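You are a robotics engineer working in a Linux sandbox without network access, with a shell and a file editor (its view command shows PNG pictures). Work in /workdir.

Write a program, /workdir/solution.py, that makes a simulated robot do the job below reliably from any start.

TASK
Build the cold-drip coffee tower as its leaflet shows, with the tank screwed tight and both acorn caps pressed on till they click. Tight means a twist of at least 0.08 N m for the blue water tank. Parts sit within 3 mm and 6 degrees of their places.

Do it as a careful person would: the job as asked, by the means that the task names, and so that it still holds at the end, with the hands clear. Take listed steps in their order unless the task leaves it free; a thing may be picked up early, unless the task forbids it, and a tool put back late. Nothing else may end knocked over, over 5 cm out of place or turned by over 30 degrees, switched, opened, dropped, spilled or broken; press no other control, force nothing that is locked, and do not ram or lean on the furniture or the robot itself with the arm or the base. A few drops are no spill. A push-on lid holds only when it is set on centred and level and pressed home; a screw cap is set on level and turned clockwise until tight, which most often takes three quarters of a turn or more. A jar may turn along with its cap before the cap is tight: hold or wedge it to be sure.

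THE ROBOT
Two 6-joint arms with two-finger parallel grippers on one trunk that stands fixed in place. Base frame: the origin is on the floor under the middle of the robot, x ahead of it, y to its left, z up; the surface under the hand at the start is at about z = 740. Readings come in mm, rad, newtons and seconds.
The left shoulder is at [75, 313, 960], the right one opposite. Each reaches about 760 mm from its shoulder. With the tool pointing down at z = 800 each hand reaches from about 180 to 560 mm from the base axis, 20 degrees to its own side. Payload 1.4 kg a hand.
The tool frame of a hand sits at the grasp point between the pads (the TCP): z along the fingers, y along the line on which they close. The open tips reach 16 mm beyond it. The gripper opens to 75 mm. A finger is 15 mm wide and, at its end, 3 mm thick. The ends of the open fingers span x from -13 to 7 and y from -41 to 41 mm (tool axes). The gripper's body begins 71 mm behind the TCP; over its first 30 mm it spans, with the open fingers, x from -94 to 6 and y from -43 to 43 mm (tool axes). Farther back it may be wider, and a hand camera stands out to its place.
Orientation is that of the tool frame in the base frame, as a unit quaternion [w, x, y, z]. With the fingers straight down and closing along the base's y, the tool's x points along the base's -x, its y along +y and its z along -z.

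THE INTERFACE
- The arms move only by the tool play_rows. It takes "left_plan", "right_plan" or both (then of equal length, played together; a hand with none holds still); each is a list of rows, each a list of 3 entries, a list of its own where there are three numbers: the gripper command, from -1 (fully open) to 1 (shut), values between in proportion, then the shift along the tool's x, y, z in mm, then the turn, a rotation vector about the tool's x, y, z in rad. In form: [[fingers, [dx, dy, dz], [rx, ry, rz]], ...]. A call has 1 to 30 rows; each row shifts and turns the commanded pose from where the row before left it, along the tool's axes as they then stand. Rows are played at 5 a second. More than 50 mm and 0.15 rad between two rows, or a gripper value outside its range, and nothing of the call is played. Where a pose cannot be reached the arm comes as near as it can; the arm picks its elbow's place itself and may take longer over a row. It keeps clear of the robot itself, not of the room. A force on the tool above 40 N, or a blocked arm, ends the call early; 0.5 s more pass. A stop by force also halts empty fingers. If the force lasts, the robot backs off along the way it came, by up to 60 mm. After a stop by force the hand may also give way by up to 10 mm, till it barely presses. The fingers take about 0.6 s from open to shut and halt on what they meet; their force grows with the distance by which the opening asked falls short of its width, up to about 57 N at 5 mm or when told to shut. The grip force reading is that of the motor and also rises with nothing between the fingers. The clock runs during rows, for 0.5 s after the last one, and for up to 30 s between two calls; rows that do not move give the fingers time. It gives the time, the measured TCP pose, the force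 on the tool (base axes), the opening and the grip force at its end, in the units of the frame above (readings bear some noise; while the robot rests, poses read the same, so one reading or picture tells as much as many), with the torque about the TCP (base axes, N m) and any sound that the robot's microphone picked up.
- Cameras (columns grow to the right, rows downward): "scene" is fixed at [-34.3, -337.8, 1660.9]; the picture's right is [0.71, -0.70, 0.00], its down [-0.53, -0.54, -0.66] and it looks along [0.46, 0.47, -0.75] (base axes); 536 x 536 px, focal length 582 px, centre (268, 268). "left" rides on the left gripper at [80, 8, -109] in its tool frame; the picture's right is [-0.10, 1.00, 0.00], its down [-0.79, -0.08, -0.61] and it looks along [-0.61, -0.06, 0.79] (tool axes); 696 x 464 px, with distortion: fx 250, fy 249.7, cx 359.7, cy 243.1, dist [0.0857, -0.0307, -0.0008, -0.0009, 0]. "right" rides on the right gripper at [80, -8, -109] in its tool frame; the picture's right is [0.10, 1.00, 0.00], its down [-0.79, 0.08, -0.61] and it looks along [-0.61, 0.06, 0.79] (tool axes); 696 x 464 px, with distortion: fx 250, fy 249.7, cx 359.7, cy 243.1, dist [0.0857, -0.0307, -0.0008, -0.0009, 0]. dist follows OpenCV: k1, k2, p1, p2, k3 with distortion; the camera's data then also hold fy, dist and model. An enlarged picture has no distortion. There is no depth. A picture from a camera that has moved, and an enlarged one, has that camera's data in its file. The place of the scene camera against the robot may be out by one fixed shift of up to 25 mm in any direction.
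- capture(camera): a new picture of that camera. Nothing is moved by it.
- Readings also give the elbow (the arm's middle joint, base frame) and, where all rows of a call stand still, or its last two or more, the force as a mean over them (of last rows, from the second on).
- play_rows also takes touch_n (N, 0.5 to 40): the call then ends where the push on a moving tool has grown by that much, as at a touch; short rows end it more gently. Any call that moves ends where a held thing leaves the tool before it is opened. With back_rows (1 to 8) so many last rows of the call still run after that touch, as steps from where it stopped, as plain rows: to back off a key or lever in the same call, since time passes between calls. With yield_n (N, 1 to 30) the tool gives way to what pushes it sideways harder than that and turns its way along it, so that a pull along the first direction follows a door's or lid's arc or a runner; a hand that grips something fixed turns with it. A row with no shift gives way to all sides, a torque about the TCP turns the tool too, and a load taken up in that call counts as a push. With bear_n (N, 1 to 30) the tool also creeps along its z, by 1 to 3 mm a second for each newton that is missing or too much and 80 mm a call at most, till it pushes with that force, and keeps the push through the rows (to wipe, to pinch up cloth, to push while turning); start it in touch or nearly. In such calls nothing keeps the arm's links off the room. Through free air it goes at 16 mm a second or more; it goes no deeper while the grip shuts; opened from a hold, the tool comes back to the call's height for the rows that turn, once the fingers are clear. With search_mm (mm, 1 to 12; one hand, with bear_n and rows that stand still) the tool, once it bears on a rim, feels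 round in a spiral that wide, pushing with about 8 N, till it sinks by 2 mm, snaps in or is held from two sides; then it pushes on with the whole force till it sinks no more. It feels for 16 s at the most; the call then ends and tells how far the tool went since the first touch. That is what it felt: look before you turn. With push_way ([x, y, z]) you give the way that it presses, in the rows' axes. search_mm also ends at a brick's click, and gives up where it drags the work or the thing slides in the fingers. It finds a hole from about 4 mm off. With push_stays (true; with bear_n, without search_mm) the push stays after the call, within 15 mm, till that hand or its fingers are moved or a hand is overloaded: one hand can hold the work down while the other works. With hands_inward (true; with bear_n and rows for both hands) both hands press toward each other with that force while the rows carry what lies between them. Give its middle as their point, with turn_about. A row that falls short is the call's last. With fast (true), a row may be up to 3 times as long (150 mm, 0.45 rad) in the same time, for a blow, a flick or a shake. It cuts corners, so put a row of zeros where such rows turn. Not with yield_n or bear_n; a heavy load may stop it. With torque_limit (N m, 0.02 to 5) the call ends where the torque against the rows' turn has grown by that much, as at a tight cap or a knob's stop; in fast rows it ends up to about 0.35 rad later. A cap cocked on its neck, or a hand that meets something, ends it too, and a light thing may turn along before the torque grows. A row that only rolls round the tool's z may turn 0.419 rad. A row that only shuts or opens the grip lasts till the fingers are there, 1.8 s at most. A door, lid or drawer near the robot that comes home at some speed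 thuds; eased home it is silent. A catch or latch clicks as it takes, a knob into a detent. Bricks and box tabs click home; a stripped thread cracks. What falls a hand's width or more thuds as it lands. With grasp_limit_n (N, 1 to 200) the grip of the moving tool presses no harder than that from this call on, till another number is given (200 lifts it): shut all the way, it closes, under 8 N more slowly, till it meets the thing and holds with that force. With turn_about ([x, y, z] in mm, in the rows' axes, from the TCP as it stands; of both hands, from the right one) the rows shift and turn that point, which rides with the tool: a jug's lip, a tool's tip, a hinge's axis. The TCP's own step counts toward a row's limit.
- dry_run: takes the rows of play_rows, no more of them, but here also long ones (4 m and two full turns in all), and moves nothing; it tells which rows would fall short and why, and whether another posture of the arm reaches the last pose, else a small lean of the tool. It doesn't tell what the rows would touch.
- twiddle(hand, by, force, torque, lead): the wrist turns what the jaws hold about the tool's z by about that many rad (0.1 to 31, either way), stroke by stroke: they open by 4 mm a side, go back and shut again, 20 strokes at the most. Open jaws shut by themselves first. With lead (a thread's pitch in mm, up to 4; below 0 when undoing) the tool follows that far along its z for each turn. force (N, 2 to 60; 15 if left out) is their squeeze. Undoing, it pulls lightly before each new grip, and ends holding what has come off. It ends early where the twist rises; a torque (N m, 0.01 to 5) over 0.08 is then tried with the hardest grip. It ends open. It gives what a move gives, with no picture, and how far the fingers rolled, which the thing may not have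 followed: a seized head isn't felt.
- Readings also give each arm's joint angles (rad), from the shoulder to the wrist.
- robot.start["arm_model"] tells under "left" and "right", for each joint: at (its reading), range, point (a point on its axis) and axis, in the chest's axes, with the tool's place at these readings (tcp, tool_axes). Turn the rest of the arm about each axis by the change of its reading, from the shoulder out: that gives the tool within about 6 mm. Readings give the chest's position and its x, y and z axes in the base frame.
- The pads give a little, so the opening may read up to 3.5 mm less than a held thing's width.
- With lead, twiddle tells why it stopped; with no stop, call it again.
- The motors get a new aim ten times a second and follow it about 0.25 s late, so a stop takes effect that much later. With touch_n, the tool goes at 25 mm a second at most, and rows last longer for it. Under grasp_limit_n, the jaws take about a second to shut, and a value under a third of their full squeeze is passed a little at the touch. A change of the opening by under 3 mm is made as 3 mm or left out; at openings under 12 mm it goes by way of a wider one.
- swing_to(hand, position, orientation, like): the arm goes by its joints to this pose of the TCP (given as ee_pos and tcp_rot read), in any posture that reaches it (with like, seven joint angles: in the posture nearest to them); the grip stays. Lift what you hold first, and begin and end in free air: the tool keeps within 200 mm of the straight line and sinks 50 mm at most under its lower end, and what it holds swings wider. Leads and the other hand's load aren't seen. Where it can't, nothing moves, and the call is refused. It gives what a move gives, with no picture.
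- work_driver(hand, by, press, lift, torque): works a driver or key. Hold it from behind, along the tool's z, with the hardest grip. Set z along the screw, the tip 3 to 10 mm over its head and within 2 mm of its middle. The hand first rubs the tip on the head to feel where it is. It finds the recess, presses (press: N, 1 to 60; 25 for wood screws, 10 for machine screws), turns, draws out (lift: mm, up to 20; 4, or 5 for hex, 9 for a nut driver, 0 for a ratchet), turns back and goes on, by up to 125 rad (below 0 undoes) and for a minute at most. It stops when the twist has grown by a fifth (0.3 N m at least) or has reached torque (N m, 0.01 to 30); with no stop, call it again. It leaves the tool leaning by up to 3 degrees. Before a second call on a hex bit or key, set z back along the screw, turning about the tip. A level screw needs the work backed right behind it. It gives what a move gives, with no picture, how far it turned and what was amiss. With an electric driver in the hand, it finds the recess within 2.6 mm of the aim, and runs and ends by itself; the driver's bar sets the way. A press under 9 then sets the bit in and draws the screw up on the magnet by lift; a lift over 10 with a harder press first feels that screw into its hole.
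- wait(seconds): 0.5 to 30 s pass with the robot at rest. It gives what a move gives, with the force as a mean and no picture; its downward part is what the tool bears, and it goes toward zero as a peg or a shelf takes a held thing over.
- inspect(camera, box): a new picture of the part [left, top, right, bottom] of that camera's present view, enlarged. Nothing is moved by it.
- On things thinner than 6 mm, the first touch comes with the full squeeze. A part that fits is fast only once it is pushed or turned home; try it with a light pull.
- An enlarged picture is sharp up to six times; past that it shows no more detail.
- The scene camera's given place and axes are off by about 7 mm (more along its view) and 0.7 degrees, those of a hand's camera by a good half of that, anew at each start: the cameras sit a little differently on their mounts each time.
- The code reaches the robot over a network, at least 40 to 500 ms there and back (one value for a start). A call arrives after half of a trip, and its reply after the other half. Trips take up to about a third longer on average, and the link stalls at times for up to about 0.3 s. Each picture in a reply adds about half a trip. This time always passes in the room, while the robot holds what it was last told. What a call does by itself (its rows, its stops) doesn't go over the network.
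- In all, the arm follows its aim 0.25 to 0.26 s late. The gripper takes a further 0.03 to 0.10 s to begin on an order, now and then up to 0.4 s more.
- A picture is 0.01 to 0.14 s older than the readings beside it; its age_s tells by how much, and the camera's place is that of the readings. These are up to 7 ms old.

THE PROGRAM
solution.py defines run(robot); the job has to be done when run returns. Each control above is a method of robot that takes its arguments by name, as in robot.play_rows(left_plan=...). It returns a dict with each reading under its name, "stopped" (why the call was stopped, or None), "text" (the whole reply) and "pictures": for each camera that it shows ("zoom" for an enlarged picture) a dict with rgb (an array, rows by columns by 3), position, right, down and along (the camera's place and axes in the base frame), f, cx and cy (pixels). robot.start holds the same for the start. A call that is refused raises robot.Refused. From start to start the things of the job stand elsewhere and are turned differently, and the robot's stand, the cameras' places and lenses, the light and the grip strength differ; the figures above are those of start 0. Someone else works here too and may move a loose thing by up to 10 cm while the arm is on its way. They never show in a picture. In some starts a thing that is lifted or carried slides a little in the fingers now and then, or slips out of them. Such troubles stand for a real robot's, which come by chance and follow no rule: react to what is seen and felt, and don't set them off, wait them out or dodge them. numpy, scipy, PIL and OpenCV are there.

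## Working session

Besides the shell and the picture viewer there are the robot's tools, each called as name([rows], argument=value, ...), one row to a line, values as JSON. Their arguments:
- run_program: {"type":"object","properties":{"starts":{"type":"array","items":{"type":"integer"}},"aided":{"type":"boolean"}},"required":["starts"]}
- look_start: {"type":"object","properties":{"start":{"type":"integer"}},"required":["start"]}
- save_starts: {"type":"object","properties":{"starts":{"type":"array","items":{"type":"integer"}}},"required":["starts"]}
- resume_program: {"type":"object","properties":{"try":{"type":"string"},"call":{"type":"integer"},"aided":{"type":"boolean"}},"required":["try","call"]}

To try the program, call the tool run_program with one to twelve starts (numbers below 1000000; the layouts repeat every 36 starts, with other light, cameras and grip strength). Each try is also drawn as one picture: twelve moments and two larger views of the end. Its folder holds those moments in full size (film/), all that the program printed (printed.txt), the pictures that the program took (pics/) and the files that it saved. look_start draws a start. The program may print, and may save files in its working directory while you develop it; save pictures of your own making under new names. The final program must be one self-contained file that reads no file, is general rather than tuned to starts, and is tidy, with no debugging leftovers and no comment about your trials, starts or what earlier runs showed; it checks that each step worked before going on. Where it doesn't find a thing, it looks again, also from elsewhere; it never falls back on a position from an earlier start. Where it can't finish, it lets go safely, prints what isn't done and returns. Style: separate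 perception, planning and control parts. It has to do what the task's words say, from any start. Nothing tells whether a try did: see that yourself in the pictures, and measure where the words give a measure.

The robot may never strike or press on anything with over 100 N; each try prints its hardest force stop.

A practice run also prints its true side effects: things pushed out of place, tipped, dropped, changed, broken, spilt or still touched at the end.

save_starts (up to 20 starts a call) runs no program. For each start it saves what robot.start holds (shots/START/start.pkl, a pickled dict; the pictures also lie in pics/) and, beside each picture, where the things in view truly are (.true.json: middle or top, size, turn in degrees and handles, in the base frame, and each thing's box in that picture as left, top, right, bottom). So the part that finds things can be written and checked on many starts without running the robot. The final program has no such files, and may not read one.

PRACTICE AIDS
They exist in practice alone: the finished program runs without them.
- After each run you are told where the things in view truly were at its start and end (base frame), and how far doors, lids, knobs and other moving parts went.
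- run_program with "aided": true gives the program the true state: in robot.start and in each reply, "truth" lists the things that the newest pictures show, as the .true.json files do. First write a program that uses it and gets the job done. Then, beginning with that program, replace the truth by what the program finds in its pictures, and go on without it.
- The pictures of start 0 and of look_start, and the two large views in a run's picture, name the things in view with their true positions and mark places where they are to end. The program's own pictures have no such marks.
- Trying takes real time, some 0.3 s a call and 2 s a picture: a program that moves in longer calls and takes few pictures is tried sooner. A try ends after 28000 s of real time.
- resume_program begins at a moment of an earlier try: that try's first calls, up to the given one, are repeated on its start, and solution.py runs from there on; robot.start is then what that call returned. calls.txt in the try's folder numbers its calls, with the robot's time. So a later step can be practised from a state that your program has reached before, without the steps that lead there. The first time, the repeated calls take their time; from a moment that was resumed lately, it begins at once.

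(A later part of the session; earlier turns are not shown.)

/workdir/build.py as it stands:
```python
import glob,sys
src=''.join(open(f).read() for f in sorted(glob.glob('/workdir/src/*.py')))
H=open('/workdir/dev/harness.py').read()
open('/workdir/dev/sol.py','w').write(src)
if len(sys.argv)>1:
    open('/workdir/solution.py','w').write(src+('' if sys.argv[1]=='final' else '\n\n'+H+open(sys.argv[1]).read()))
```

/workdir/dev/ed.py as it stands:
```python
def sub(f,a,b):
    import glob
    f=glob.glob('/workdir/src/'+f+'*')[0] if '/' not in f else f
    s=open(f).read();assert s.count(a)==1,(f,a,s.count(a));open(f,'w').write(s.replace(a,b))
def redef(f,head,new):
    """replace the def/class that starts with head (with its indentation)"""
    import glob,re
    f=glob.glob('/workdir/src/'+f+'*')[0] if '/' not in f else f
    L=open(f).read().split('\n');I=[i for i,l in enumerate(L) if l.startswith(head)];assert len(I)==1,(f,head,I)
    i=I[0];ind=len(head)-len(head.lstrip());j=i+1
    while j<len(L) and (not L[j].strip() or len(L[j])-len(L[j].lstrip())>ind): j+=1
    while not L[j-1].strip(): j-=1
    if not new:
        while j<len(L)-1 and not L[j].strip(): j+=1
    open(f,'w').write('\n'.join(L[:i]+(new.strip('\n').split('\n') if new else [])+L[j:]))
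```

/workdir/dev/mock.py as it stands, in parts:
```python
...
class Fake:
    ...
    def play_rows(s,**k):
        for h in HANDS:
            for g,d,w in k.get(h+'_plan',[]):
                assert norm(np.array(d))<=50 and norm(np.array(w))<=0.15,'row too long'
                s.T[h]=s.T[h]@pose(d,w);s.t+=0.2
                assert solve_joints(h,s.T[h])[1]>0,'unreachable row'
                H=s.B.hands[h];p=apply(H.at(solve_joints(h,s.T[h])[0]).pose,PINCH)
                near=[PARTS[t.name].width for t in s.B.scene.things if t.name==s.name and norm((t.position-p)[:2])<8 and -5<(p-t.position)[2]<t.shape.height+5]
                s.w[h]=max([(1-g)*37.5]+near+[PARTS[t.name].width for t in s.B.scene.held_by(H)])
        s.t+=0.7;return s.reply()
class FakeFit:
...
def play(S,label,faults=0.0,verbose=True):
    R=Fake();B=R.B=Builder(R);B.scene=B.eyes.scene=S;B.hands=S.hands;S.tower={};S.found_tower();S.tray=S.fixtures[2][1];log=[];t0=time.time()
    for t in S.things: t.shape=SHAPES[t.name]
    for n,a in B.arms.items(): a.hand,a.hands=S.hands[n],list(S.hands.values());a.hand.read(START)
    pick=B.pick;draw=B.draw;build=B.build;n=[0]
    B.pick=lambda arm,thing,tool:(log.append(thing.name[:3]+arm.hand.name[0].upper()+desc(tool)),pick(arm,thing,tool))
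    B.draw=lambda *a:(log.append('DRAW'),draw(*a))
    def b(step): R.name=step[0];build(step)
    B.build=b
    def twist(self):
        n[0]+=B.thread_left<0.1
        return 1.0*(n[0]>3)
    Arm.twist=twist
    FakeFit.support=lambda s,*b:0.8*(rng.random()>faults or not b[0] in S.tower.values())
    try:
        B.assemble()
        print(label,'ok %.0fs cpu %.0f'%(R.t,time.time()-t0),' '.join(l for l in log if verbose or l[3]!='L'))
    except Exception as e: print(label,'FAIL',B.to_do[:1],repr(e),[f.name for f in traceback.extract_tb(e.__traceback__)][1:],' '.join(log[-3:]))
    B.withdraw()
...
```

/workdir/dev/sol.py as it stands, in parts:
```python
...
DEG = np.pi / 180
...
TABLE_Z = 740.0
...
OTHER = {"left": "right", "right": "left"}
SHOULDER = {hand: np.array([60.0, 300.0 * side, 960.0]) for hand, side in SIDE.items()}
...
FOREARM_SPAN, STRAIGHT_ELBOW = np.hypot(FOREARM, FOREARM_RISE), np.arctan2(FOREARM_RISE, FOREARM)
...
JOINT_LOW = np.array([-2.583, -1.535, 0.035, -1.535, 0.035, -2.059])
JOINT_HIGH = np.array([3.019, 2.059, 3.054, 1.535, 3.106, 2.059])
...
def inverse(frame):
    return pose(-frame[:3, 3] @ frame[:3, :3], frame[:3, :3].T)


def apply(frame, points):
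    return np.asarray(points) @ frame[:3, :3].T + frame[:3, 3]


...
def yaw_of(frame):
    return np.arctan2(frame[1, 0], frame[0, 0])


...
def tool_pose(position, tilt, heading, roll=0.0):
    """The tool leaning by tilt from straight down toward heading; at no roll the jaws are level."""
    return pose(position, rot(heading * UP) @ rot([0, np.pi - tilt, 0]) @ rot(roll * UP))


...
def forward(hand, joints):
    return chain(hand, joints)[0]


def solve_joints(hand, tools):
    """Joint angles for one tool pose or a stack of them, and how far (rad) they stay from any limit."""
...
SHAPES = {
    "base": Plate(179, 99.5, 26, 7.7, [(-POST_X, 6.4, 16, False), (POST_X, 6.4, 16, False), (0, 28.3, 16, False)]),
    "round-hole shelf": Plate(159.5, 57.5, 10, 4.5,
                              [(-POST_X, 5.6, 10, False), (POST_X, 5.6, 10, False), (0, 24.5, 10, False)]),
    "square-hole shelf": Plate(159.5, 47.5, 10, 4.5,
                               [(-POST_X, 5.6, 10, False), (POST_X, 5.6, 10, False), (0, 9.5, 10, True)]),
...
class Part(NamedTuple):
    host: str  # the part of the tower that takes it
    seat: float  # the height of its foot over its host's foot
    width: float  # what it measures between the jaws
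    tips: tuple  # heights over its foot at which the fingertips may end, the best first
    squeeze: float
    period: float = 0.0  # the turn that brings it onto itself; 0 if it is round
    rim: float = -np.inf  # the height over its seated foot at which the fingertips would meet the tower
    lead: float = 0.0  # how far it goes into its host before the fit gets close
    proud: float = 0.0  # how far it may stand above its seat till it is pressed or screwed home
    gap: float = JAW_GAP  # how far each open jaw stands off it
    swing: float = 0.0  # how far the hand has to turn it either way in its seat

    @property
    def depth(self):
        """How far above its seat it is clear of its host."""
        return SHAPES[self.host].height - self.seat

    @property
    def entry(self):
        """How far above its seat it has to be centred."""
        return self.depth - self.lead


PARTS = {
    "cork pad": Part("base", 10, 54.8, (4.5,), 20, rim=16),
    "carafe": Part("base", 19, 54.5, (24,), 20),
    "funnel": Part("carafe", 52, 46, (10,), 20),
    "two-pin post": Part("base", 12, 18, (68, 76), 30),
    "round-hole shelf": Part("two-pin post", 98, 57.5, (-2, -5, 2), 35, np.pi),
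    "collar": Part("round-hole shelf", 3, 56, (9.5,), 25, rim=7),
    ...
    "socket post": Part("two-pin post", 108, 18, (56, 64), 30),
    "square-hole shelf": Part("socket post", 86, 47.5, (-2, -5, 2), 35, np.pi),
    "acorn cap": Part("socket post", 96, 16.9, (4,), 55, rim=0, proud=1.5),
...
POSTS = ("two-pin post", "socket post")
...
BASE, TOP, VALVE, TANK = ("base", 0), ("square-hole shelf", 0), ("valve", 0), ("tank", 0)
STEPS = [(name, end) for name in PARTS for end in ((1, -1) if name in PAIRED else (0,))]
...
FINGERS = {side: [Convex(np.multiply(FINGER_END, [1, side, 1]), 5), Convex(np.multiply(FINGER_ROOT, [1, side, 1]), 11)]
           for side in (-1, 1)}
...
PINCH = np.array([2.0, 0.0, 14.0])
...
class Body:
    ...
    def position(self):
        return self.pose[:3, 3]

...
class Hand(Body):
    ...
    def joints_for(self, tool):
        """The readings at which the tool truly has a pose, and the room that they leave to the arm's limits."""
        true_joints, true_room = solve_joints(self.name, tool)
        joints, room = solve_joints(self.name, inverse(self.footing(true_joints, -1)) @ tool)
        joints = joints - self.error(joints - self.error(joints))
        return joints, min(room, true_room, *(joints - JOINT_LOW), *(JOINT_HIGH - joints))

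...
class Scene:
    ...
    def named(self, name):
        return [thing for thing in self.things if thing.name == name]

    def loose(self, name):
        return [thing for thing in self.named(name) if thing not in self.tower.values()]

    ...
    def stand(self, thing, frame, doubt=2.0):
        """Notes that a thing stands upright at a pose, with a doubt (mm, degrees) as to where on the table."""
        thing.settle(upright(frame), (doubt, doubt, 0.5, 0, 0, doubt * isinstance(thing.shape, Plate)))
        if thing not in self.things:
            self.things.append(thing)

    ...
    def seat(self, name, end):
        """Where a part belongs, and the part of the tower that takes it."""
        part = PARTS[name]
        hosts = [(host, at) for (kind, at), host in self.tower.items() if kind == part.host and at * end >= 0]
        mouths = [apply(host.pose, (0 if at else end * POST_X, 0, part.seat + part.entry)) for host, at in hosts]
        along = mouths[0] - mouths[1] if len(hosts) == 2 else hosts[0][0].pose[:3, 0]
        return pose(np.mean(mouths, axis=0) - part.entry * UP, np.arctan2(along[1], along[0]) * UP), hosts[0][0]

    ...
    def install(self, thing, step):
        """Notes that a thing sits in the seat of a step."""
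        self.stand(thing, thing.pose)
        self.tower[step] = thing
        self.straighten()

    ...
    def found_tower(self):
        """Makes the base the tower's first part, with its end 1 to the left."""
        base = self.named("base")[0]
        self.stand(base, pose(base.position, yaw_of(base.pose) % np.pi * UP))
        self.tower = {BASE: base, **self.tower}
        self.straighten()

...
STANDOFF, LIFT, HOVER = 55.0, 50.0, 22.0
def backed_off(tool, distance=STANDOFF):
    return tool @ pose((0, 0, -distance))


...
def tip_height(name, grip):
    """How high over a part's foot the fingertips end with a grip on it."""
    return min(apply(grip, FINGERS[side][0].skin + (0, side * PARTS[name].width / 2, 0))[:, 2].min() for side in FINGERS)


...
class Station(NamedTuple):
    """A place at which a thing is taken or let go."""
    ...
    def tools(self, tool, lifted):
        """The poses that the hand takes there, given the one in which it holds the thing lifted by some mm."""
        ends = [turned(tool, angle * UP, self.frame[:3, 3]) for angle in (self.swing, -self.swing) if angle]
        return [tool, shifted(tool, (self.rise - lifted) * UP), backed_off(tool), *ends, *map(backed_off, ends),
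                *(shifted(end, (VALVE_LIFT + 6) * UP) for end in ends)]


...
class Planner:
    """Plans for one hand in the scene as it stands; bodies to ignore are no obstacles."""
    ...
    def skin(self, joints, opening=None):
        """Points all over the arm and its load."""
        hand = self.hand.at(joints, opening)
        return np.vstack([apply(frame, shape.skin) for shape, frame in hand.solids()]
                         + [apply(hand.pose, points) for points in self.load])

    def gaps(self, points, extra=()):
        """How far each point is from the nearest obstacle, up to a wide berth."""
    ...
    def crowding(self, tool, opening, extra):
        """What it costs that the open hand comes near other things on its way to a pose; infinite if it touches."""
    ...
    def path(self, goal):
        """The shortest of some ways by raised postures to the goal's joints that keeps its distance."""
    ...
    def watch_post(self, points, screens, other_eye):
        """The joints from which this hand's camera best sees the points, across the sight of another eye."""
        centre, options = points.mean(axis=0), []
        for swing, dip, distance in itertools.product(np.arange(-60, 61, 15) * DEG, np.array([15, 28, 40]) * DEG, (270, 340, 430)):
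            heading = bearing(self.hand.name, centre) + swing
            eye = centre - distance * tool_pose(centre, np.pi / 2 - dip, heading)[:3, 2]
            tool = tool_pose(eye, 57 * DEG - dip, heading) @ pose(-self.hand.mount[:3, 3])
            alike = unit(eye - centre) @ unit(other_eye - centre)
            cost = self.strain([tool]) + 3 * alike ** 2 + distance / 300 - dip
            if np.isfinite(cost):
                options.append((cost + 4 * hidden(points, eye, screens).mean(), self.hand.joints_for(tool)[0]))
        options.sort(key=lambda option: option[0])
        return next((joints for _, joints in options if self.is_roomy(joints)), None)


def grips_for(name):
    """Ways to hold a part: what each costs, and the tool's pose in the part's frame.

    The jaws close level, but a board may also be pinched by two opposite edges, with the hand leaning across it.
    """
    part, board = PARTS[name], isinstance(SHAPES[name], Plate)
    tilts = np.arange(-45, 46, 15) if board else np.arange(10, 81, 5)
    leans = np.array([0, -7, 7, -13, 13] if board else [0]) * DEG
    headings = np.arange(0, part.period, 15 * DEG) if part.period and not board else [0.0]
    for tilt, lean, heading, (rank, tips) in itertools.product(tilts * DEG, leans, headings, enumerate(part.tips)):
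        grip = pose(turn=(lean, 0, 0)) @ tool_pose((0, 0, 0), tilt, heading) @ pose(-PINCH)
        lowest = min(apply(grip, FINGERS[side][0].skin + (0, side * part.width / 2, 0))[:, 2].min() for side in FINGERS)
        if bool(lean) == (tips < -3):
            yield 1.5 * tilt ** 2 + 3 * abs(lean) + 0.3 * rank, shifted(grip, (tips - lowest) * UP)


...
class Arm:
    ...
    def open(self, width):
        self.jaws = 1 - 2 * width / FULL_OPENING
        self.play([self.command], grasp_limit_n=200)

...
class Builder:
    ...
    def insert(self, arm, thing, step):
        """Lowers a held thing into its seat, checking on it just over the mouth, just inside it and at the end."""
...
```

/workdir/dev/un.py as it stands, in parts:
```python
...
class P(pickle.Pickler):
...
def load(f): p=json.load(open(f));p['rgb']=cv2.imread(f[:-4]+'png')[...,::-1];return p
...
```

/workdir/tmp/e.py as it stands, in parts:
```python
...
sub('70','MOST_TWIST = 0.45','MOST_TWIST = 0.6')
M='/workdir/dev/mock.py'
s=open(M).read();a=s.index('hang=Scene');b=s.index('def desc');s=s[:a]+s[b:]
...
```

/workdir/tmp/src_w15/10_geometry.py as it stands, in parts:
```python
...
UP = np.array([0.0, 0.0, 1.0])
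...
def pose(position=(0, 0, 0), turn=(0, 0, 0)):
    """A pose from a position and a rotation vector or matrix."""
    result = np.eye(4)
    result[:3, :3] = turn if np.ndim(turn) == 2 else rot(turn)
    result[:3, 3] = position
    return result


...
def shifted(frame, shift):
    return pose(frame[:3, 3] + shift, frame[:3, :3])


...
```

```bash
cd /workdir && sed -n 95,167p src/10_geometry.py; cat > tmp/c8.py <<'E'
import sys; sys.path.insert(0,'/workdir/dev')
from un import *
np.set_printoptions(precision=2,suppress=True,linewidth=200)
def upto(S,stop):
    S.tower={};S.found_tower()
    for t in S.things: t.shape=SHAPES[t.name]
    for step in STEPS:
        if step==stop: return
        t=S.loose(step[0])[0];S.stand(t,S.seat(*step)[0]);S.install(t,step)
def desc(T): return '%.0f/%+.0f'%(np.degrees(np.arccos(-T[2,2])),np.degrees(np.arctan2(T[1,2],T[0,2])))
if __name__=='__main__':
  S=pickle.load(open('tmp/scene%s.pkl'%sys.argv[1],'rb'));upto(S,TOP);t=S.loose(TOP[0])[0];part=PARTS[TOP[0]]
  st=Station(S.seat(*TOP)[0], part.depth + HOVER, part.period, True, part.swing);h=S.hands['left'];P=Planner(S,h,[t,S.hands['right']])
  print(S.fixtures[2][1],S.fixtures[2][0].low,S.fixtures[2][0].high)
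  for c,g in grips_for(t.name):
    for a in (0,np.pi):
        tool=shifted(st.frame,UP)@pose(turn=a*UP)@g;J=[h.joints_for(x) for x in st.tools(tool,1)]
        if min(r for _,r in J)>-0.08 and tip_height(t.name,g)<0: print(desc(tool),'%.2f'%c,J[0][0],np.array([r for _,r in J]),P.crowding(tool,61.5,[]))
E
python3 tmp/c8.py 21
```

```text
    return np.arctan2(tool[1, 2], tool[0, 2])


def tilt_of(frame):
    return np.arccos(np.clip(frame[2, 2], -1, 1))


def upright(frame):
    """The frame set upright by the shortest turn."""
    return turned(frame, unit(np.cross(frame[:3, 2], UP)) * tilt_of(frame), frame[:3, 3])


def adjoint(frame):
    """Maps a small shift and turn in the frame's own axes to a twist about the base origin."""
    result = np.zeros((6, 6))
    result[:3, :3] = result[3:, 3:] = frame[:3, :3]
    result[:3, 3:] = np.cross(frame[:3, 3], frame[:3, :3].T).T
    return result


def tool_pose(position, tilt, heading, roll=0.0):
    """The tool leaning by tilt from straight down toward heading; at no roll the jaws are level."""
    return pose(position, rot(heading * UP) @ rot([0, np.pi - tilt, 0]) @ rot(roll * UP))


def bearing(hand, point):
    return np.arctan2(point[1] - SHOULDER[hand][1], point[0] - SHOULDER[hand][0])


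def chain(hand, joints):
    """The tool's pose, and a point and the axis of each of the six joints."""
    side = SIDE[hand]
    plane = rot(-side * joints[0] * UP)
    upper, fore, wrist = (plane @ rot([0, pitch, 0]) for pitch in np.cumsum(joints[1:4]) - np.pi / 2)
    links = [SHOULDER[hand], plane[:, 0] * SHOULDER_OUT, upper[:, 0] * UPPER_ARM,
             fore @ [FOREARM, 0, FOREARM_RISE], wrist[:, 0] * WRIST_LINK, np.zeros(3)]
    points = np.cumsum(links, axis=0)
    tool = wrist @ rot(side * (joints[4] - np.pi / 2) * UP) @ rot([-side * joints[5], 0, 0]) @ TOOL_AXES
    axes = np.array([-side * UP, plane[:, 1], plane[:, 1], plane[:, 1], side * wrist[:, 2], -side * tool[:, 2]])
    return pose(points[5] + tool @ WRIST_TO_TCP, tool), points, axes


def forward(hand, joints):
    return chain(hand, joints)[0]


def solve_joints(hand, tools):
    """Joint angles for one tool pose or a stack of them, and how far (rad) they stay from any limit."""
    side = SIDE[hand]
    axes = tools[..., :3, :3]
    x, y, z = np.moveaxis(tools[..., :3, 3] - axes @ WRIST_TO_TCP - SHOULDER[hand], -1, 0)
    yaw = np.arctan2(y, x)
    axes = axes @ TOOL_AXES.T
    cos, sin = np.cos(yaw)[..., None], np.sin(yaw)[..., None]
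    ahead = cos * axes[..., 0, :] + sin * axes[..., 1, :]
    across = cos * axes[..., 1, :] - sin * axes[..., 0, :]
    pitch = np.arctan2(-axes[..., 2, 0], ahead[..., 0]) + np.pi / 2
    out = np.hypot(x, y) - SHOULDER_OUT - WRIST_LINK * np.sin(pitch)
    high = z - WRIST_LINK * np.cos(pitch)
    stretch = (out ** 2 + high ** 2 - UPPER_ARM ** 2 - FOREARM_SPAN ** 2) / (2 * UPPER_ARM * FOREARM_SPAN)
    bend = np.arccos(np.clip(stretch, -1, 1))
    shoulder = np.arctan2(out, high) - np.arctan2(np.sin(bend), UPPER_ARM / FOREARM_SPAN + np.cos(bend))
    elbow = bend + STRAIGHT_ELBOW
    joints = np.stack([-side * yaw, shoulder, elbow, pitch - shoulder - elbow,
                       np.pi / 2 + side * np.arcsin(np.clip(across[..., 0], -1, 1)),
                       side * np.arctan2(across[..., 2], across[..., 1])], axis=-1)
    room = np.minimum(joints - JOINT_LOW, JOINT_HIGH - joints).min(axis=-1)
    return joints, np.minimum(room, np.where(stretch < 1, bend / 4, 1 - stretch))


def travel(step):
    """About how far (mm) a change of the joint angles moves the hand's fastest point."""
    return norm(step * np.array([500, 450, 350, 250, 220, 200]))
[[  0.83  -0.27   0.48 754.46]
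 [  0.23   0.96   0.13 395.9 ]
 [ -0.5    0.     0.87 844.56]
 [  0.     0.     0.     1.  ]] [   0.   -240.08 -300.  ] [ 60.   224.02 223.81]
20/-59 1.08 [-0.04  0.74  0.95  1.23  1.26  1.39] [ 0.15 -0.02 -0.06] 0.0
20/+41 1.08 [ 0.36  0.75  0.95  1.23  1.87 -1.35] [ 0.15 -0.03 -0.06] 0.0
13/-9 0.98 [0.06 0.67 1.01 1.19 1.54 1.49] [0.17 0.04 0.03] 0.0
13/-9 0.98 [ 0.26  0.67  1.01  1.19  1.59 -1.45] [0.17 0.04 0.03] 0.0
20/+41 1.08 [0.16 0.66 1.01 1.21 1.83 1.59] [ 0.17  0.02 -0.  ] 0.0
20/-59 1.08 [ 0.15  0.66  1.01  1.2   1.3  -1.56] [0.17 0.02 0.  ] 0.0
```

```bash
cd /workdir && sleep 240; cat tmp/un_a.txt tmp/un_b.txt | cut -c1-200; cat > tmp/c9.py <<'E'
import sys; sys.path.insert(0,'/workdir/dev')
from un import *
np.set_printoptions(precision=0,suppress=True,linewidth=200)
N=[72,73,74,39,4,77,42,7,80,81,46,83,84,85,14,51,52,89,90,55,*range(20,32)]
if __name__=='__main__':
  D={}
  for n in N:
    S=pickle.load(open(f'tmp/scene{n}.pkl','rb'))
    for t in S.things: D.setdefault(t.name,[]).append([*t.position[:2],yaw_of(t.pose)%np.pi/DEG])
    D.setdefault('leaflet',[]).append([*S.fixtures[2][1][:2,3],yaw_of(S.fixtures[2][1])/DEG])
    for h in S.hands.values(): D.setdefault(h.name,[]).append(apply(h.stand,SHOULDER[h.name])-SHOULDER[h.name])
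  for k,v in D.items(): print(k,np.min(v,0),np.max(v,0))
  print(np.array(D['base']).T)
E
python3 tmp/c9.py
```

```text
098_start72 [] [] 
098_start73 [] [] 
098_start74 [] [] 
098_start77 [] [] 
098_start80 [] [] squ 1.27
053_start39 [] [] blo 1.20
053_start42 [] [] 
053_start46 [] [] 
053_start83 [] [] 
053_start51 [] [] Traceback (most recent call last):
  File "/workdir/tmp/c9.py", line 8, in <module>
    S=pickle.load(open(f'tmp/scene{n}.pkl','rb'))
                  ~~~~^^^^^^^^^^^^^^^^^^^^^^^^^^
FileNotFoundError: [Errno 2] No such file or directory: 'tmp/scene81.pkl'
```

```bash
cd /workdir && while pgrep -f dev/un.py >/dev/null; do sleep 5; done; tail -n 5 tmp/un_a.txt tmp/un_b.txt | cut -c1-200; python3 tmp/c9.py
```

```text
==> tmp/un_a.txt <==
098_start81 [] ['acorn cap at [311. -29. 740.] off [195. -72.]'] 
098_start84 [] [] 
098_start85 [] [] 
098_start89 [] [] 
098_start90 [] [] blo 1.14

==> tmp/un_b.txt <==
053_start52 [] [] 
053_start55 [] [] 
051_start4 [] [] 
051_start7 [] [] rac 1.23
051_start14 [] [] 
base [488. 167.  53.] [566. 243. 119.]
round-hole shelf [478. 399.  66.] [601. 527. 122.]
square-hole shelf [571. 420.  66.] [689. 525. 122.]
rack [ 573. -102.   60.] [721.  64. 118.]
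block [468. -72.  69.] [527.  23. 111.]
cork pad [335. 529.   0.] [508. 641.   0.]
carafe [319. 395.   0.] [503. 564.   0.]
funnel [331. 344.   0.] [489. 459.   0.]
collar [330. 287.   0.] [426. 336.   0.]
cup [332. 167.   0.] [444. 247.   0.]
filter [318. 113.   0.] [446. 205.   0.]
dish [329.  35.   0.] [437.  73.   0.]
valve [459. -17.  69.] [545.  78. 111.]
tank [ 473. -102.    0.] [518.  -7.   0.]
lid [ 334. -226.    0.] [529. -66.   0.]
acorn cap [ 301. -140.    0.] [511. 116.   0.]
two-pin post [568. -72.  60.] [749. 153. 118.]
socket post [ 565. -191.   60.] [723.  34. 118.]
leaflet [723. 174. -12.] [823. 402.  17.]
left [-17.  -4.  -6.] [20.  5.  5.]
right [-18.  -6.  -4.] [18.  6.  5.]
[[522. 503. 537. 564. 546. 550. 548. 496. 494. 488. 532. 490. 554. 516. 546. 518. 551. 551. 563. 558. 519. 553. 566. 514. 536. 533. 565. 511. 500. 520. 500. 510.]
 [221. 230. 176. 222. 220. 236. 208. 173. 204. 216. 227. 240. 172. 209. 243. 224. 192. 208. 202. 237. 178. 220. 194. 190. 187. 228. 214. 231. 220. 188. 197. 167.]
 [114.  75.  61.  61. 106. 102. 119.  69.  72.  98.  92. 100. 103.  53.  61.  94.  88. 107.  61. 108.  98.  81.  99.  71. 110. 116.  66.  62. 106.  61.  93.  69.]]
```

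```bash
cd /workdir && cat > tmp/c10.py <<'E'
import sys; sys.path.insert(0,'/workdir/tmp')
from c8 import *
S=pickle.load(open('tmp/scene21.pkl','rb'));h=S.hands['left'];h.stand=np.eye(4);h.offsets*=0
G=[(c,g) for c,g in grips_for(TOP[0]) if tip_height(TOP[0],g)<0]
def reach(yaw,y,rise,back,G=G):
    for x in range(640,440,-4):
        for c,g in G:
            for a in (0,np.pi):
                tool=pose((x,y,947),(yaw*DEG+a)*UP)@g
                if solve_joints('left',tool)[1]>0 and min(h.joints_for(t)[1] for t in (tool,shifted(tool,rise*UP),backed_off(tool,back)))>0.05: return x
for rise,back in ((40,55),(32,35),(28,28),(0,0)):
    for y in (165,245): print(rise,back,y,[reach(yaw,y,rise,back) for yaw in range(55,125,10)])
print(JOINT_LOW,JOINT_HIGH,STRAIGHT_ELBOW)
for s in (21,22,26): 
    h=pickle.load(open(f'tmp/scene{s}.pkl','rb')).hands['left'];print(apply(h.stand,SHOULDER[h.name])-SHOULDER[h.name],h.offsets/DEG)
E
python3 tmp/c10.py
```

```text
40 55 165 [620, 560, 536, 560, 608, 640, 640]
40 55 245 [640, 624, 568, 552, 580, 628, 640]
32 35 165 [624, 572, 544, 568, 608, 640, 640]
32 35 245 [640, 628, 580, 560, 588, 632, 640]
28 28 165 [624, 572, 548, 572, 612, 640, 640]
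28 28 245 [640, 628, 584, 564, 592, 632, 640]
0 0 165 [636, 588, 572, 584, 620, 640, 640]
0 0 245 [640, 640, 600, 588, 604, 640, 640]
[-2.58 -1.53  0.04 -1.53  0.04 -2.06] [3.02 2.06 3.05 1.53 3.11 2.06] 0.2401710078601731
[ 9.94 -1.31 -1.01] [ 0.04  0.07 -0.09  2.48  0.17 -0.94]
[11.73 -3.39 -0.31] [-0.14 -0.33  0.46  2.23 -0.86 -3.45]
[8.44 3.17 1.95] [-0.22  0.16  0.75  0.97 -1.65  1.23]
```

```bash
cd /workdir && cat > tmp/c11.py <<'E'
import sys; sys.path.insert(0,'/workdir/dev')
from mock import *
np.set_printoptions(precision=2,suppress=True,linewidth=200)
old=Planner.watch_post
def wp(self,points,screens,eye):
    seen=[];r0=self.is_roomy
    self.is_roomy=lambda j:(seen.append((self.gaps(self.skin(j)).min(),forward(self.hand.name,j)[:3,3])),r0(j))[1]
    r=old(self,points,screens,eye);o=self.scene.hands[OTHER[self.hand.name]]
    print(desc(o.pose),o.joints,o.position,len(seen),max(seen,key=lambda s:s[0]))
    if r is None: sys.exit()
    return r
Planner.watch_post=wp
S=pickle.load(open('tmp/scene25.pkl','rb'));play(S,'25')
E
sed -i 's/S.tray=S.fixtures\[2\]\[1\];//' dev/mock.py; python3 tmp/c11.py; cat dev/draws.py | head -30
```

```text
15/-4 [0.14 0.9  1.21 0.81 1.57 0.06] [531.62 228.44 809.78] 4 (np.float64(25.0), array([443.66,  64.54, 826.16]))
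16/-4 [0.14 0.87 1.19 0.86 1.57 0.06] [531.62 228.46 829.24] 4 (np.float64(25.0), array([443.66,  64.54, 826.16]))
16/-4 [0.14 0.83 1.11 0.98 1.57 0.06] [531.19 228.51 868.35] 2 (np.float64(25.0), array([488.49,  46.55, 879.19]))
60/-4 [ 0.01  0.28  2.38 -0.53  1.51 -0.04] [494.04 286.54 870.13] 3 (np.float64(25.0), array([428.92, 115.1 , 826.73]))
69/+20 [ 0.45  0.6   2.   -0.48  2.3   0.34] [550.06 166.69 868.16] 35 (np.float64(15.789607843610042), array([482.9 , -65.35, 909.47]))
import sys,glob; sys.path.insert(0,'/workdir/dev')
import lib0,numpy as np
for run in sorted(g for p in sys.argv[1:] for g in glob.glob('/workdir/runs/%s*'%p)):
    L=lib0.load(run);last=None;out=[]
    for n,e in enumerate(L):
        w=(e['tag'] or {}).get('where',[])
        if 'draw' in w and e['name']!='inspect':
            t=next((t for t in e['r'].get('truth') or [] if 'square' in t['name']),None)
            if t:
                s='%d,%d,%d/%d/%d'%(*t['centre'],t['yaw'],t['tilt'])
                if s!=last: out.append('%s%d:%s F%.0f'%(w[w.index('draw')+1],n,s,np.linalg.norm(e['r']['left_wrist_force'])))
                last=s
    if out: print(run.split('/')[-1],*out)
```

```bash
cd /workdir && python3 dev/draws.py 098 053 051 | cut -c1-420
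```

```text
051_start14 go606:629,476,757/-112/0 F1 steer613:631,476,757/-112/0 F3 slide617:547,511,757/-102/0 F3 slide618:546,512,757/-102/0 F2
051_start4 go687:639,479,757/-85/0 F1 steer693:640,479,757/-85/0 F2 steer694:642,480,757/-85/0 F6 slide698:535,470,757/-85/0 F4
053_start46 go650:622,523,757/-88/0 F2 steer656:623,523,757/-88/0 F2 steer657:624,524,757/-87/0 F6 steer659:624,524,757/-88/0 F3 slide660:528,522,757/-87/0 F4
053_start55 go782:610,472,757/-90/0 F2 steer789:611,472,757/-90/0 F4 steer790:612,472,757/-90/0 F5 slide792:518,470,757/-83/0 F4 slide793:517,470,757/-82/0 F2
098_start72 go665:573,431,757/-101/0 F3 slide677:484,432,757/-105/0 F3 slide678:483,432,757/-105/0 F2
098_start77 go600:619,456,757/-86/0 F3 steer608:621,456,757/-86/0 F7 slide611:529,448,757/-74/0 F5 slide612:528,448,757/-74/0 F5
098_start89 go591:692,446,757/-73/0 F3 steer598:694,446,757/-73/0 F5 steer600:695,446,757/-73/0 F4 slide602:669,440,757/-71/0 F5 slide699:593,415,757/-72/0 F5
```

```bash
cd /workdir; cat > tmp/c12.py <<'E'
import sys,glob; sys.path.insert(0,'/workdir/dev')
import lib0,numpy as np
for run in sorted(glob.glob('/workdir/runs/098*')+glob.glob('/workdir/runs/05[13]*')+glob.glob('/workdir/runs/04[89]*')):
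    try: L=lib0.load(run)
    except Exception: continue
    B=list(dict.fromkeys((*t['centre'],t['yaw']) for e in L for t in e['r'].get('truth') or [] if t['name']=='tower base'))
    if len(B)>1: print(run[14:],B[0],B[-1],len(B))
E
python3 tmp/c12.py | head -20; grep -n "class Plate" -A48 src/20_shapes.py | head -70
```

```text
048_start0 (523.0, 222.0, 753.0, -66.0) (522.0, 222.0, 753.0, -66.0) 2
048_start53 (552.0, 209.0, 753.0, -73.0) (551.0, 209.0, 753.0, -72.0) 2
051_start13 (515.0, 208.0, 753.0, -127.0) (513.0, 204.0, 753.0, -127.0) 2
051_start2 (538.0, 176.0, 753.0, -119.0) (538.0, 175.0, 753.0, -120.0) 3
051_start5 (552.0, 235.0, 753.0, -78.0) (551.0, 235.0, 753.0, -78.0) 2
053_start36 (523.0, 222.0, 753.0, -66.0) (522.0, 222.0, 753.0, -66.0) 2
053_start46 (532.0, 225.0, 753.0, -88.0) (512.0, 236.0, 753.0, -77.0) 2
053_start51 (517.0, 222.0, 753.0, -86.0) (518.0, 222.0, 753.0, -86.0) 2
098_start81 (489.0, 217.0, 753.0, -82.0) (489.0, 218.0, 753.0, -82.0) 2
098_start90 (563.0, 202.0, 753.0, -118.0) (550.0, 212.0, 753.0, -121.0) 2
89:class Plate:
90-    """A board with rounded corners; holes lie along x as (x, half width, depth, is square)."""
91-    clear = False
92-
93-    def __init__(self, length, width, height, corner, holes=()):
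94-        self.height, self.corner, self.holes = height, corner, holes
95-        self.high = np.array([length / 2, width / 2, height])
96-        self.low = self.high * [-1, -1, 0]
97-        self.radius = norm(self.high[:2])
98-        self.skin = np.vstack([self.rim(0.0, 10), self.rim(height, 10)])[:, :3]
99-
100-    def distance(self, points):
101-        x, y, z = np.moveaxis(points, -1, 0)
102-        inner = self.high[:2] - self.corner
103-        rim = box_distance(np.abs(x) - inner[0], np.abs(y) - inner[1]) - self.corner
104-        result = box_distance(rim, np.abs(z - self.height / 2) - self.height / 2)
105-        for centre, half, depth, square in self.holes:
106-            wall = half - (np.maximum(np.abs(x - centre), np.abs(y)) if square else np.hypot(x - centre, y))
107-            result = np.maximum(result, wall if depth >= self.height else np.minimum(wall, z - self.height + depth))
108-        return result
109-
110-    def rim(self, height, step):
111-        rows = []
112-        centres = (self.high[:2] - self.corner) * np.array([[1, 1], [-1, 1], [-1, -1], [1, -1]])
113-        for quarter, centre in enumerate(centres):
114-            angle = quarter * np.pi / 2
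115-            out = self.corner * np.array([np.cos(angle), np.sin(angle)])
116-            rows.append(circle(self.corner, height, step, centre, angle, np.pi / 2))
117-            rows.append(segment([*(centres[quarter - 1] + out), height], [*(centre + out), height], step))
118-        return np.vstack(rows)
119-
120-    def top_edges(self, step):
121-        rows = [self.rim(self.height, 1.5 * step)]
122-        for centre, half, _, square in self.holes:
123-            if square:
124-                corners = [[centre + x * half, y * half, self.height] for x, y in ((1, 1), (-1, 1), (-1, -1), (1, -1))]
125-                rows += [segment(corners[k - 1], corners[k], step) for k in range(4)]
126-            else:
127-                rows.append(circle(half, self.height, step, (centre, 0)))
128-        return np.vstack(rows)
129-
130-    def edges(self, eye, step):
131-        foot = self.rim(0.0, 3 * step)
132-        facing = np.sum(np.cross(foot[:, 3:], UP) * (eye - foot[:, :3]), axis=1) > 0
133-        return np.vstack([self.top_edges(step), foot[facing]])
134-
135-
136-class Convex:
137-    """The convex hull of some corners, with points strewn over its skin."""
```

```bash
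cd /workdir && python3 - <<'E'
import sys; sys.path.insert(0,'dev')
from ed import *
sub('30','''    swing: float = 0.0  # how far the hand has to turn it either way in its seat
''','''    swing: float = 0.0  # how far the hand has to turn it either way in its seat
    leans: tuple = (0, 0)  # for each height of the tips, by how many degrees the hand leans across it
    aside: tuple = (0, 0)  # where it is held, if that is beside its middle, with one finger in its hole
''')
sub('30','Part("two-pin post", 98, 57.5, (-2, -5, 2), 35, np.pi),','Part("two-pin post", 98, 57.5, (-2, -5, -5, 2), 35, np.pi, leans=(0, 7, 13, 0)),')
sub('30','Part("socket post", 86, 47.5, (-2, -5, 2), 35, np.pi),','''Part("socket post", 86, 16.5, (-2, -5, 4, 2), 35, np.pi, gap=4, leans=(20, 30, 0, 13),
                              aside=(-2.3, 16.6)),''')
redef('50','def grips_for','''
def grips_for(name):
    """Ways to hold a part: what each costs, and the tool's pose in the part's frame.

    The jaws close level, but a board may also be pinched by two opposite edges, with the hand leaning across it.
    """
    part, board = PARTS[name], isinstance(SHAPES[name], Plate)
    tilts, sides = (np.arange(-45, 46, 15), (1, -1)) if board else (np.arange(10, 81, 5), (1,))
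    headings = np.arange(0, part.period, 15 * DEG) if part.period and not board else [0.0]
    for tilt, side, heading, (rank, tips) in itertools.product(tilts * DEG, sides, headings, enumerate(part.tips)):
        middle = pose((part.aside[0], side * part.aside[1], SHAPES[name].height / 2), (-side * part.leans[rank] * DEG, 0, 0))
        grip = middle @ tool_pose((0, 0, 0), tilt, heading) @ pose(-PINCH)
        yield 1.5 * tilt ** 2 + 0.4 * rank, shifted(grip, (tips - tip_height(name, grip)) * middle[:3, 2] / middle[2, 2])
''')
sub('50','''        for swing, dip, distance in itertools.product(np.arange(-60, 61, 15) * DEG, np.array([15, 28, 40]) * DEG, (270, 340, 430)):
''','''        swings, dips = np.arange(-60, 61, 15) * DEG, np.array([15, 28, 40]) * DEG
        for swing, dip, distance in itertools.product(swings, dips, (270, 340, 430, 510, 600)):
''')
sub('/workdir/dev/mock.py','[:2])<8 and','[:2])<22 and')
E
python3 build.py; cat > tmp/c13.py <<'E'
import sys; sys.path.insert(0,'/workdir/tmp')
from c8 import *
n=TOP[0];sh=SHAPES[n]
for c,g in grips_for(n):
    if g[1,3]>0:
        G=[min(sh.distance(apply(backed_off(g,d),FINGERS[s][0].skin+(0,s*w/2,0))).min() for d in (0,2,5,10)) for w in (24.5,) for s in (1,-1)]
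        E=np.array([[x,9.5,10] for x in np.arange(-15,15,.25)]);L=apply(inverse(g),E);on=(L[:,2]<16)&(L[:,0]<7)&(L[:,0]>-5-(16-L[:,2])*.875)
        print(desc(g),'%.2f'%c,np.array(G),'contact',E[on,0][[0,-1]] if on.any() else None,'overlap',16-L[on,2][[0,-1]] if on.any() else None,'y %.1f'%L[0,1],'near %.1f'%(16-apply(inverse(g),(0,23.75,0))[2]))
E
python3 tmp/c13.py
```

```text
48/-161 0.93 [ 3.82 -2.63] contact [-4.25 14.75] overlap [ 0.1  13.53] y -8.4 near -0.1
52/-153 1.33 [ 3.56 -2.03] contact [-4.5  14.75] overlap [ 0.07 13.68] y -8.6 near 2.2
45/+180 1.73 [ 5.1  -4.59] contact [-4.75 14.75] overlap [ 0.01 13.8 ] y -7.1 near -3.7
46/-167 2.13 [ 4.68 -1.34] contact [-2.5  14.75] overlap [ 0.01 12.21] y -8.0 near -2.8
36/-149 0.41 [3.84 0.86] contact [-6.75 14.75] overlap [ 0.12 10.87] y -8.4 near -0.4
41/-139 0.81 [3.56 1.55] contact [-7.25 14.75] overlap [ 0.04 11.04] y -8.6 near 2.3
30/+180 1.21 [ 5.1  -2.39] contact [-7.5  14.75] overlap [ 0.07 11.19] y -7.1 near -4.8
32/-159 1.61 [4.68 1.55] contact [-3.5  13.75] overlap [0.12 8.75] y -8.0 near -3.8
25/-128 0.10 [3.91 1.36] contact [-6.75 12.25] overlap [2.67 7.58] y -8.4 near 0.0
33/-118 0.50 [3.56 1.36] contact [-6.75 12.5 ] overlap [2.87 7.85] y -8.6 near 3.1
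15/+180 0.90 [ 5.1  -0.05] contact [-6.75 12.75] overlap [3.03 8.07] y -7.1 near -4.9
20/-140 1.30 [4.68 1.57] contact [-7.25  9.5 ] overlap [0.73 5.07] y -8.0 near -3.7
20/-90 0.00 [3.93 1.88] contact [-7.25  9.5 ] overlap [5.62 5.62] y -8.4 near 1.1
30/-90 0.40 [3.56 1.88] contact [-7.25  9.75] overlap [5.83 5.83] y -8.6 near 4.3
0/+0 0.80 [5.1  1.88] contact [-7.25  9.75] overlap [6. 6.] y -7.1 near -4.0
13/-90 1.20 [4.68 1.88] contact [-7.25  7.75] overlap [3.76 3.76] y -8.0 near -2.8
25/-52 0.10 [3.91 1.59] contact [-8.  6.] overlap [5.79 2.17] y -8.4 near -0.6
33/-62 0.50 [3.56 1.59] contact [-8.    6.25] overlap [5.99 2.3 ] y -8.6 near 2.4
15/+0 0.90 [5.1  1.21] contact [-8.    6.25] overlap [6.15 2.47] y -7.1 near -5.6
20/-40 1.30 [4.68 1.72] contact [-7.5   5.25] overlap [3.86 0.56] y -8.0 near -4.4
36/-31 0.41 [3.87 1.33] contact [-8.75  4.  ] overlap [6.43 0.06] y -8.4 near -1.9
41/-41 0.81 [3.56 1.37] contact [-8.75  4.25] overlap [6.61 0.11] y -8.6 near 0.9
30/+0 1.21 [5.1  0.62] contact [-9.    4.75] overlap [6.88 0.01] y -7.1 near -6.3
32/-21 1.61 [4.68 1.51] contact [-7.75  0.75] overlap [4.31 0.06] y -8.0 near -5.2
48/-19 0.93 [3.83 0.48] contact [-10.   1.] overlap [7.92 0.14] y -8.4 near -2.3
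52/-27 1.33 [3.57 0.73] contact [-10.25   1.25] overlap [8.25 0.11] y -8.6 near -0.1
45/+0 1.73 [ 5.1  -0.43] contact [-10.25   1.5 ] overlap [8.36 0.06] y -7.1 near -6.0
46/-13 2.13 [4.68 1.54] contact [-8.   -0.75] overlap [5.19 0.06] y -8.0 near -5.1
```

```bash
cd /workdir && python3 - <<'E'
import sys; sys.path.insert(0,'dev')
from ed import *
sub('30','''    leans: tuple = (0, 0)''','''    tilts: range = range(10, 81, 5)  # by how many degrees the hand may tilt about the line of its jaws
    leans: tuple = (0, 0)''')
sub('30','''35, np.pi, leans=(0, 7, 13, 0)),''','''35, np.pi,
                             tilts=range(-45, 46, 15), leans=(0, 7, 13, 0)),''')
sub('30','''gap=4, leans=(20, 30, 0, 13),
                              aside=(-2.3, 16.6)),''','''gap=4,
                              tilts=range(7, 22, 7), leans=(20, 30, 0, 13), aside=(-2, 16.6)),''')
sub('50','''    tilts, sides = (np.arange(-45, 46, 15), (1, -1)) if board else (np.arange(10, 81, 5), (1,))
''','''    sides = (1, -1) if board else (1,)
''')
sub('50','itertools.product(tilts * DEG, sides,','itertools.product(np.multiply(part.tilts, DEG), sides,')
E
python3 build.py; python3 tmp/c13.py; cat > dev/synth.py <<'E'
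"""mock runs on recombined layouts"""
import sys; sys.path.insert(0,'/workdir/dev')
from mock import *
N=[72,73,74,39,4,77,42,7,80,46,83,84,85,14,51,52,89,90,55,*range(20,32)]
def scene(n): return pickle.load(open(f'/workdir/tmp/scene{n}.pkl','rb'))
def make(seed):
    r=np.random.default_rng(seed)
    while True:
        S=scene(r.choice(N));S.hands=scene(r.choice(N)).hands;b=S.named('base')[0]
        A=scene(r.choice(N));grp=('rack',*POSTS);S.things=[t for t in S.things if t.name not in grp]+[t for t in A.things if t.name in grp]
        S.stand(b,pose((r.uniform(488,570),r.uniform(165,245),TABLE_Z),r.uniform(55,122)*DEG*UP))
        ok=True
        for t in (b,S.named('rack')[0]):
            P=apply(t.pose,t.shape.skin)
            for sh,f in S.fixtures[2:]+[(u.shape,u.pose) for u in S.things if u is not t and not(u.name in POSTS and t is not b)]:
                ok&=sh.distance(apply(inverse(f),P)).min()>15
        if ok: return S
init=Builder.__init__
def short(self,robot): init(self,robot);self.thread_left=0.5
Builder.__init__=short
if __name__=='__main__':
    for a in sys.argv[1:]:
        S=make(int(a[1:])) if a[0]=='s' else scene(a);b=S.named('base')[0];k=S.named('rack')[0]
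        play(S,'%s b%d,%d,%d r%d,%d,%d'%(a,*b.position[:2],yaw_of(b.pose)%np.pi/DEG,*k.position[:2],yaw_of(k.pose)%np.pi/DEG));sys.stdout.flush()
E
(python3 dev/synth.py 21 25 28 26 22 89 52 46 & python3 dev/synth.py 72 4 14 55 77 24 27 31; wait) | cut -c1-300
```

```text
21/-70 0.02 [3.84 1.82] contact [-7.25  8.  ] overlap [5.65 3.79] y -8.4 near 0.3
31/-76 0.42 [3.56 1.82] contact [-7.25  8.  ] overlap [5.85 3.99] y -8.6 near 3.4
7/+0 0.82 [5.1  1.82] contact [-7.25  8.25] overlap [6.02 4.13] y -7.1 near -4.8
15/-61 1.22 [4.68 2.17] contact [-7.   6.5] overlap [3.76 2.12] y -8.0 near -3.6
24/-54 0.09 [3.91 1.92] contact [-7.75  6.5 ] overlap [5.79 2.34] y -8.4 near -0.5
33/-63 0.49 [3.56 1.92] contact [-7.75  6.75] overlap [5.99 2.49] y -8.6 near 2.6
14/+0 0.89 [5.1  1.56] contact [-7.75  6.75] overlap [6.16 2.65] y -7.1 near -5.4
19/-42 1.29 [4.68 2.01] contact [-7.25  5.5 ] overlap [3.86 0.77] y -8.0 near -4.2
29/-42 0.20 [3.9  1.74] contact [-8.   5.5] overlap [5.99 1.15] y -8.4 near -1.1
36/-52 0.60 [3.56 1.76] contact [-8.    5.75] overlap [6.18 1.25] y -8.6 near 1.9
21/+0 1.00 [5.1  1.22] contact [-8.25  5.75] overlap [6.43 1.41] y -7.1 near -5.9
25/-30 1.40 [4.68 1.83] contact [-7.25  3.75] overlap [3.97 0.03] y -8.0 near -4.7
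72 b522,220,114 r597,-80,68 ok 758s cpu 31 corL10/+36 carL10/+36 funL10/+24 twoL50/-27 twoL50/-39 rouL7/-179 colL15/+0 cupL20/-12 filL20/-24 disL20/-36 socL55/-63 socL55/-27 squL21/-19 acoL20/-48 acoL35/-36 valL30/-36 tanL40/-36 lidL35/-60
21 b552,219,80 r633,-43,77 ok 756s cpu 34 corL30/+84 carL15/+36 funL20/+24 twoL50/-18 twoL50/-30 rouL7/+9 colL20/+0 cupL25/-12 filL30/-24 disL25/-36 socL50/-42 socL70/-78 squL21/+28 acoL30/-48 acoL40/-12 valL35/-11 tanL50/-36 lidL40/-48
4 b546,219,106 r720,-64,71 ok 792s cpu 36 corL30/+84 carL15/+36 funL15/+24 twoL70/-24 twoL75/-36 rouL15/+95 colL20/+12 cupL25/+0 filL25/-12 disL25/-36 socR65/+24 socL35/-14 socR65/+12 squL21/-14 acoL25/-36 acoL35/-48 valL35/-28 tanL50/-36 lidL40/-48
25 b533,228,116 r688,-73,90 ok 823s cpu 36 corL15/+24 carL15/+36 funL15/+24 twoL60/-29 twoL70/-41 rouL15/+86 colL20/+0 cupL20/-12 filL25/-24 disL20/-36 socR65/+19 socL35/-16 socR65/+19 DRAW squL7/+85 squL25/+18 acoL25/-48 acoL35/-48 valL30/-33 tanL45/-36 lidL40/-60
14 b546,242,61 r688,-64,62 ok 754s cpu 28 corL15/+12 carL15/+36 funL20/+24 twoL65/-34 twoL65/-22 rouL17/+43 colL20/+0 cupL25/-12 filL30/-24 disL25/-36 socL70/-58 socR60/+14 squL29/+26 acoL35/-48 acoL25/-48 valL35/-51 tanL50/-36 lidL50/-48
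28 b499,220,105 r595,-49,95 ok 782s cpu 32 corL35/+72 carL10/+36 funL10/+12 twoL40/-24 twoL45/-36 rouL15/+85 colL15/+0 cupL15/-12 filL20/-24 disL20/-36 socL50/-36 socL65/-12 DRAW squL7/+85 squL19/+78 acoL20/-48 acoL35/-48 valL25/-15 tanL40/-36 lidL35/-48
55 b557,236,108 r661,-83,96 ok 763s cpu 30 corL20/+36 carL15/+36 funL20/+24 twoL50/-24 twoL60/-48 rouL15/+90 colL20/+0 cupL25/-12 filL30/-24 disL25/-36 socL65/-48 socR65/+12 squL21/-20 acoL25/-48 acoL35/-48 valL35/-20 tanL50/-36 lidL40/-60
26 b565,213,65 r639,-53,115 ok 754s cpu 32 corL25/+84 carL20/+24 funL20/+12 twoL40/-29 twoL50/-29 rouL13/+1 colL25/+0 cupL25/-24 filL30/-12 disL25/-36 socL60/-53 socR60/+19 squL21/+21 acoL35/-48 acoL30/-36 valL35/-62 tanL50/-36 lidL50/-48
77 b550,235,101 r687,-45,94 ok 760s cpu 30 corL15/+48 carL15/+24 funL15/+12 twoL55/-25 twoL60/-25 rouL7/+4 colL20/+0 cupL25/-12 filL25/-36 disL25/-36 socL65/-37 socR65/+35 squL21/-16 acoL25/-48 acoL35/-48 valL35/-18 tanL45/-36 lidL45/-48
22 b565,194,98 r689,-75,96 ok 743s cpu 33 corL25/+84 carL20/+36 funL20/+0 twoL55/-23 twoL65/-35 rouL17/-56 colL25/+0 cupL30/-24 filL30/-12 disL30/-48 socL70/-35 socR60/+13 squL21/-10 acoL30/-36 acoL40/-48 valL35/-17 tanL50/-48 lidL45/-60
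24 b535,186,109 r634,-59,82 ok 749s cpu 31 corL35/+96 carL15/+36 funL15/+12 twoL50/-26 twoL50/-26 rouL15/+91 colL20/+0 cupL20/-12 filL25/-24 disL25/-36 socL55/-50 socL65/-62 squL21/-19 acoL25/-36 acoL35/-48 valL30/-29 tanL45/-48 lidL40/-60
89 b550,208,107 r678,63,95 ok 740s cpu 34 corL15/+12 carL15/+24 funL20/+12 twoL40/-12 twoL50/-12 rouL20/-33 colL20/-12 cupL25/-12 filL30/-24 disL25/-36 socL50/-12 socL60/-36 squL31/+3 acoL25/-36 acoL35/-48 valL35/-34 tanL50/-36 lidL50/-48
27 b511,231,62 r608,-96,80 ok 750s cpu 32 corL10/+24 carL10/+36 funL10/+24 twoL50/-27 twoL55/-51 rouL15/+78 colL15/+0 cupL15/-12 filL20/-36 disL15/-36 socL55/-15 socL65/-27 squL21/+8 acoL30/-48 acoL40/+0 valL25/-39 tanL35/-36 lidL35/-60
52 b550,191,87 r659,-82,97 ok 744s cpu 30 corL25/+0 carL15/+36 funL20/+24 twoL50/-23 twoL60/-35 rouL7/-7 colL20/+0 cupL25/-24 filL30/-24 disL25/-36 socL65/-47 socR60/+13 squL21/+13 acoL30/-36 acoL35/-48 valL35/-8 tanL50/-36 lidL40/-60
31 b510,167,68 r604,-96,81 ok 750s cpu 32 corL35/+84 carL10/+36 funL10/+24 twoL45/-27 twoL50/-39 rouL7/+25 colL15/+12 cupL20/-12 filL20/-24 disL20/-36 socL65/-75 socL70/-75 squL21/+45 acoL30/-48 acoL25/-36 valL30/-14 tanL40/-36 lidL45/-48
46 b532,227,91 r619,-101,98 ok 757s cpu 31 corL35/+72 carL15/+24 funL15/+12 twoL50/-33 twoL55/-57 rouL13/+2 colL20/+0 cupL25/-12 filL25/-24 disL25/-36 socL65/-9 socR60/+15 squL24/+38 acoL30/-48 acoL35/-12 valL30/-22 tanL45/-36 lidL40/-48
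```

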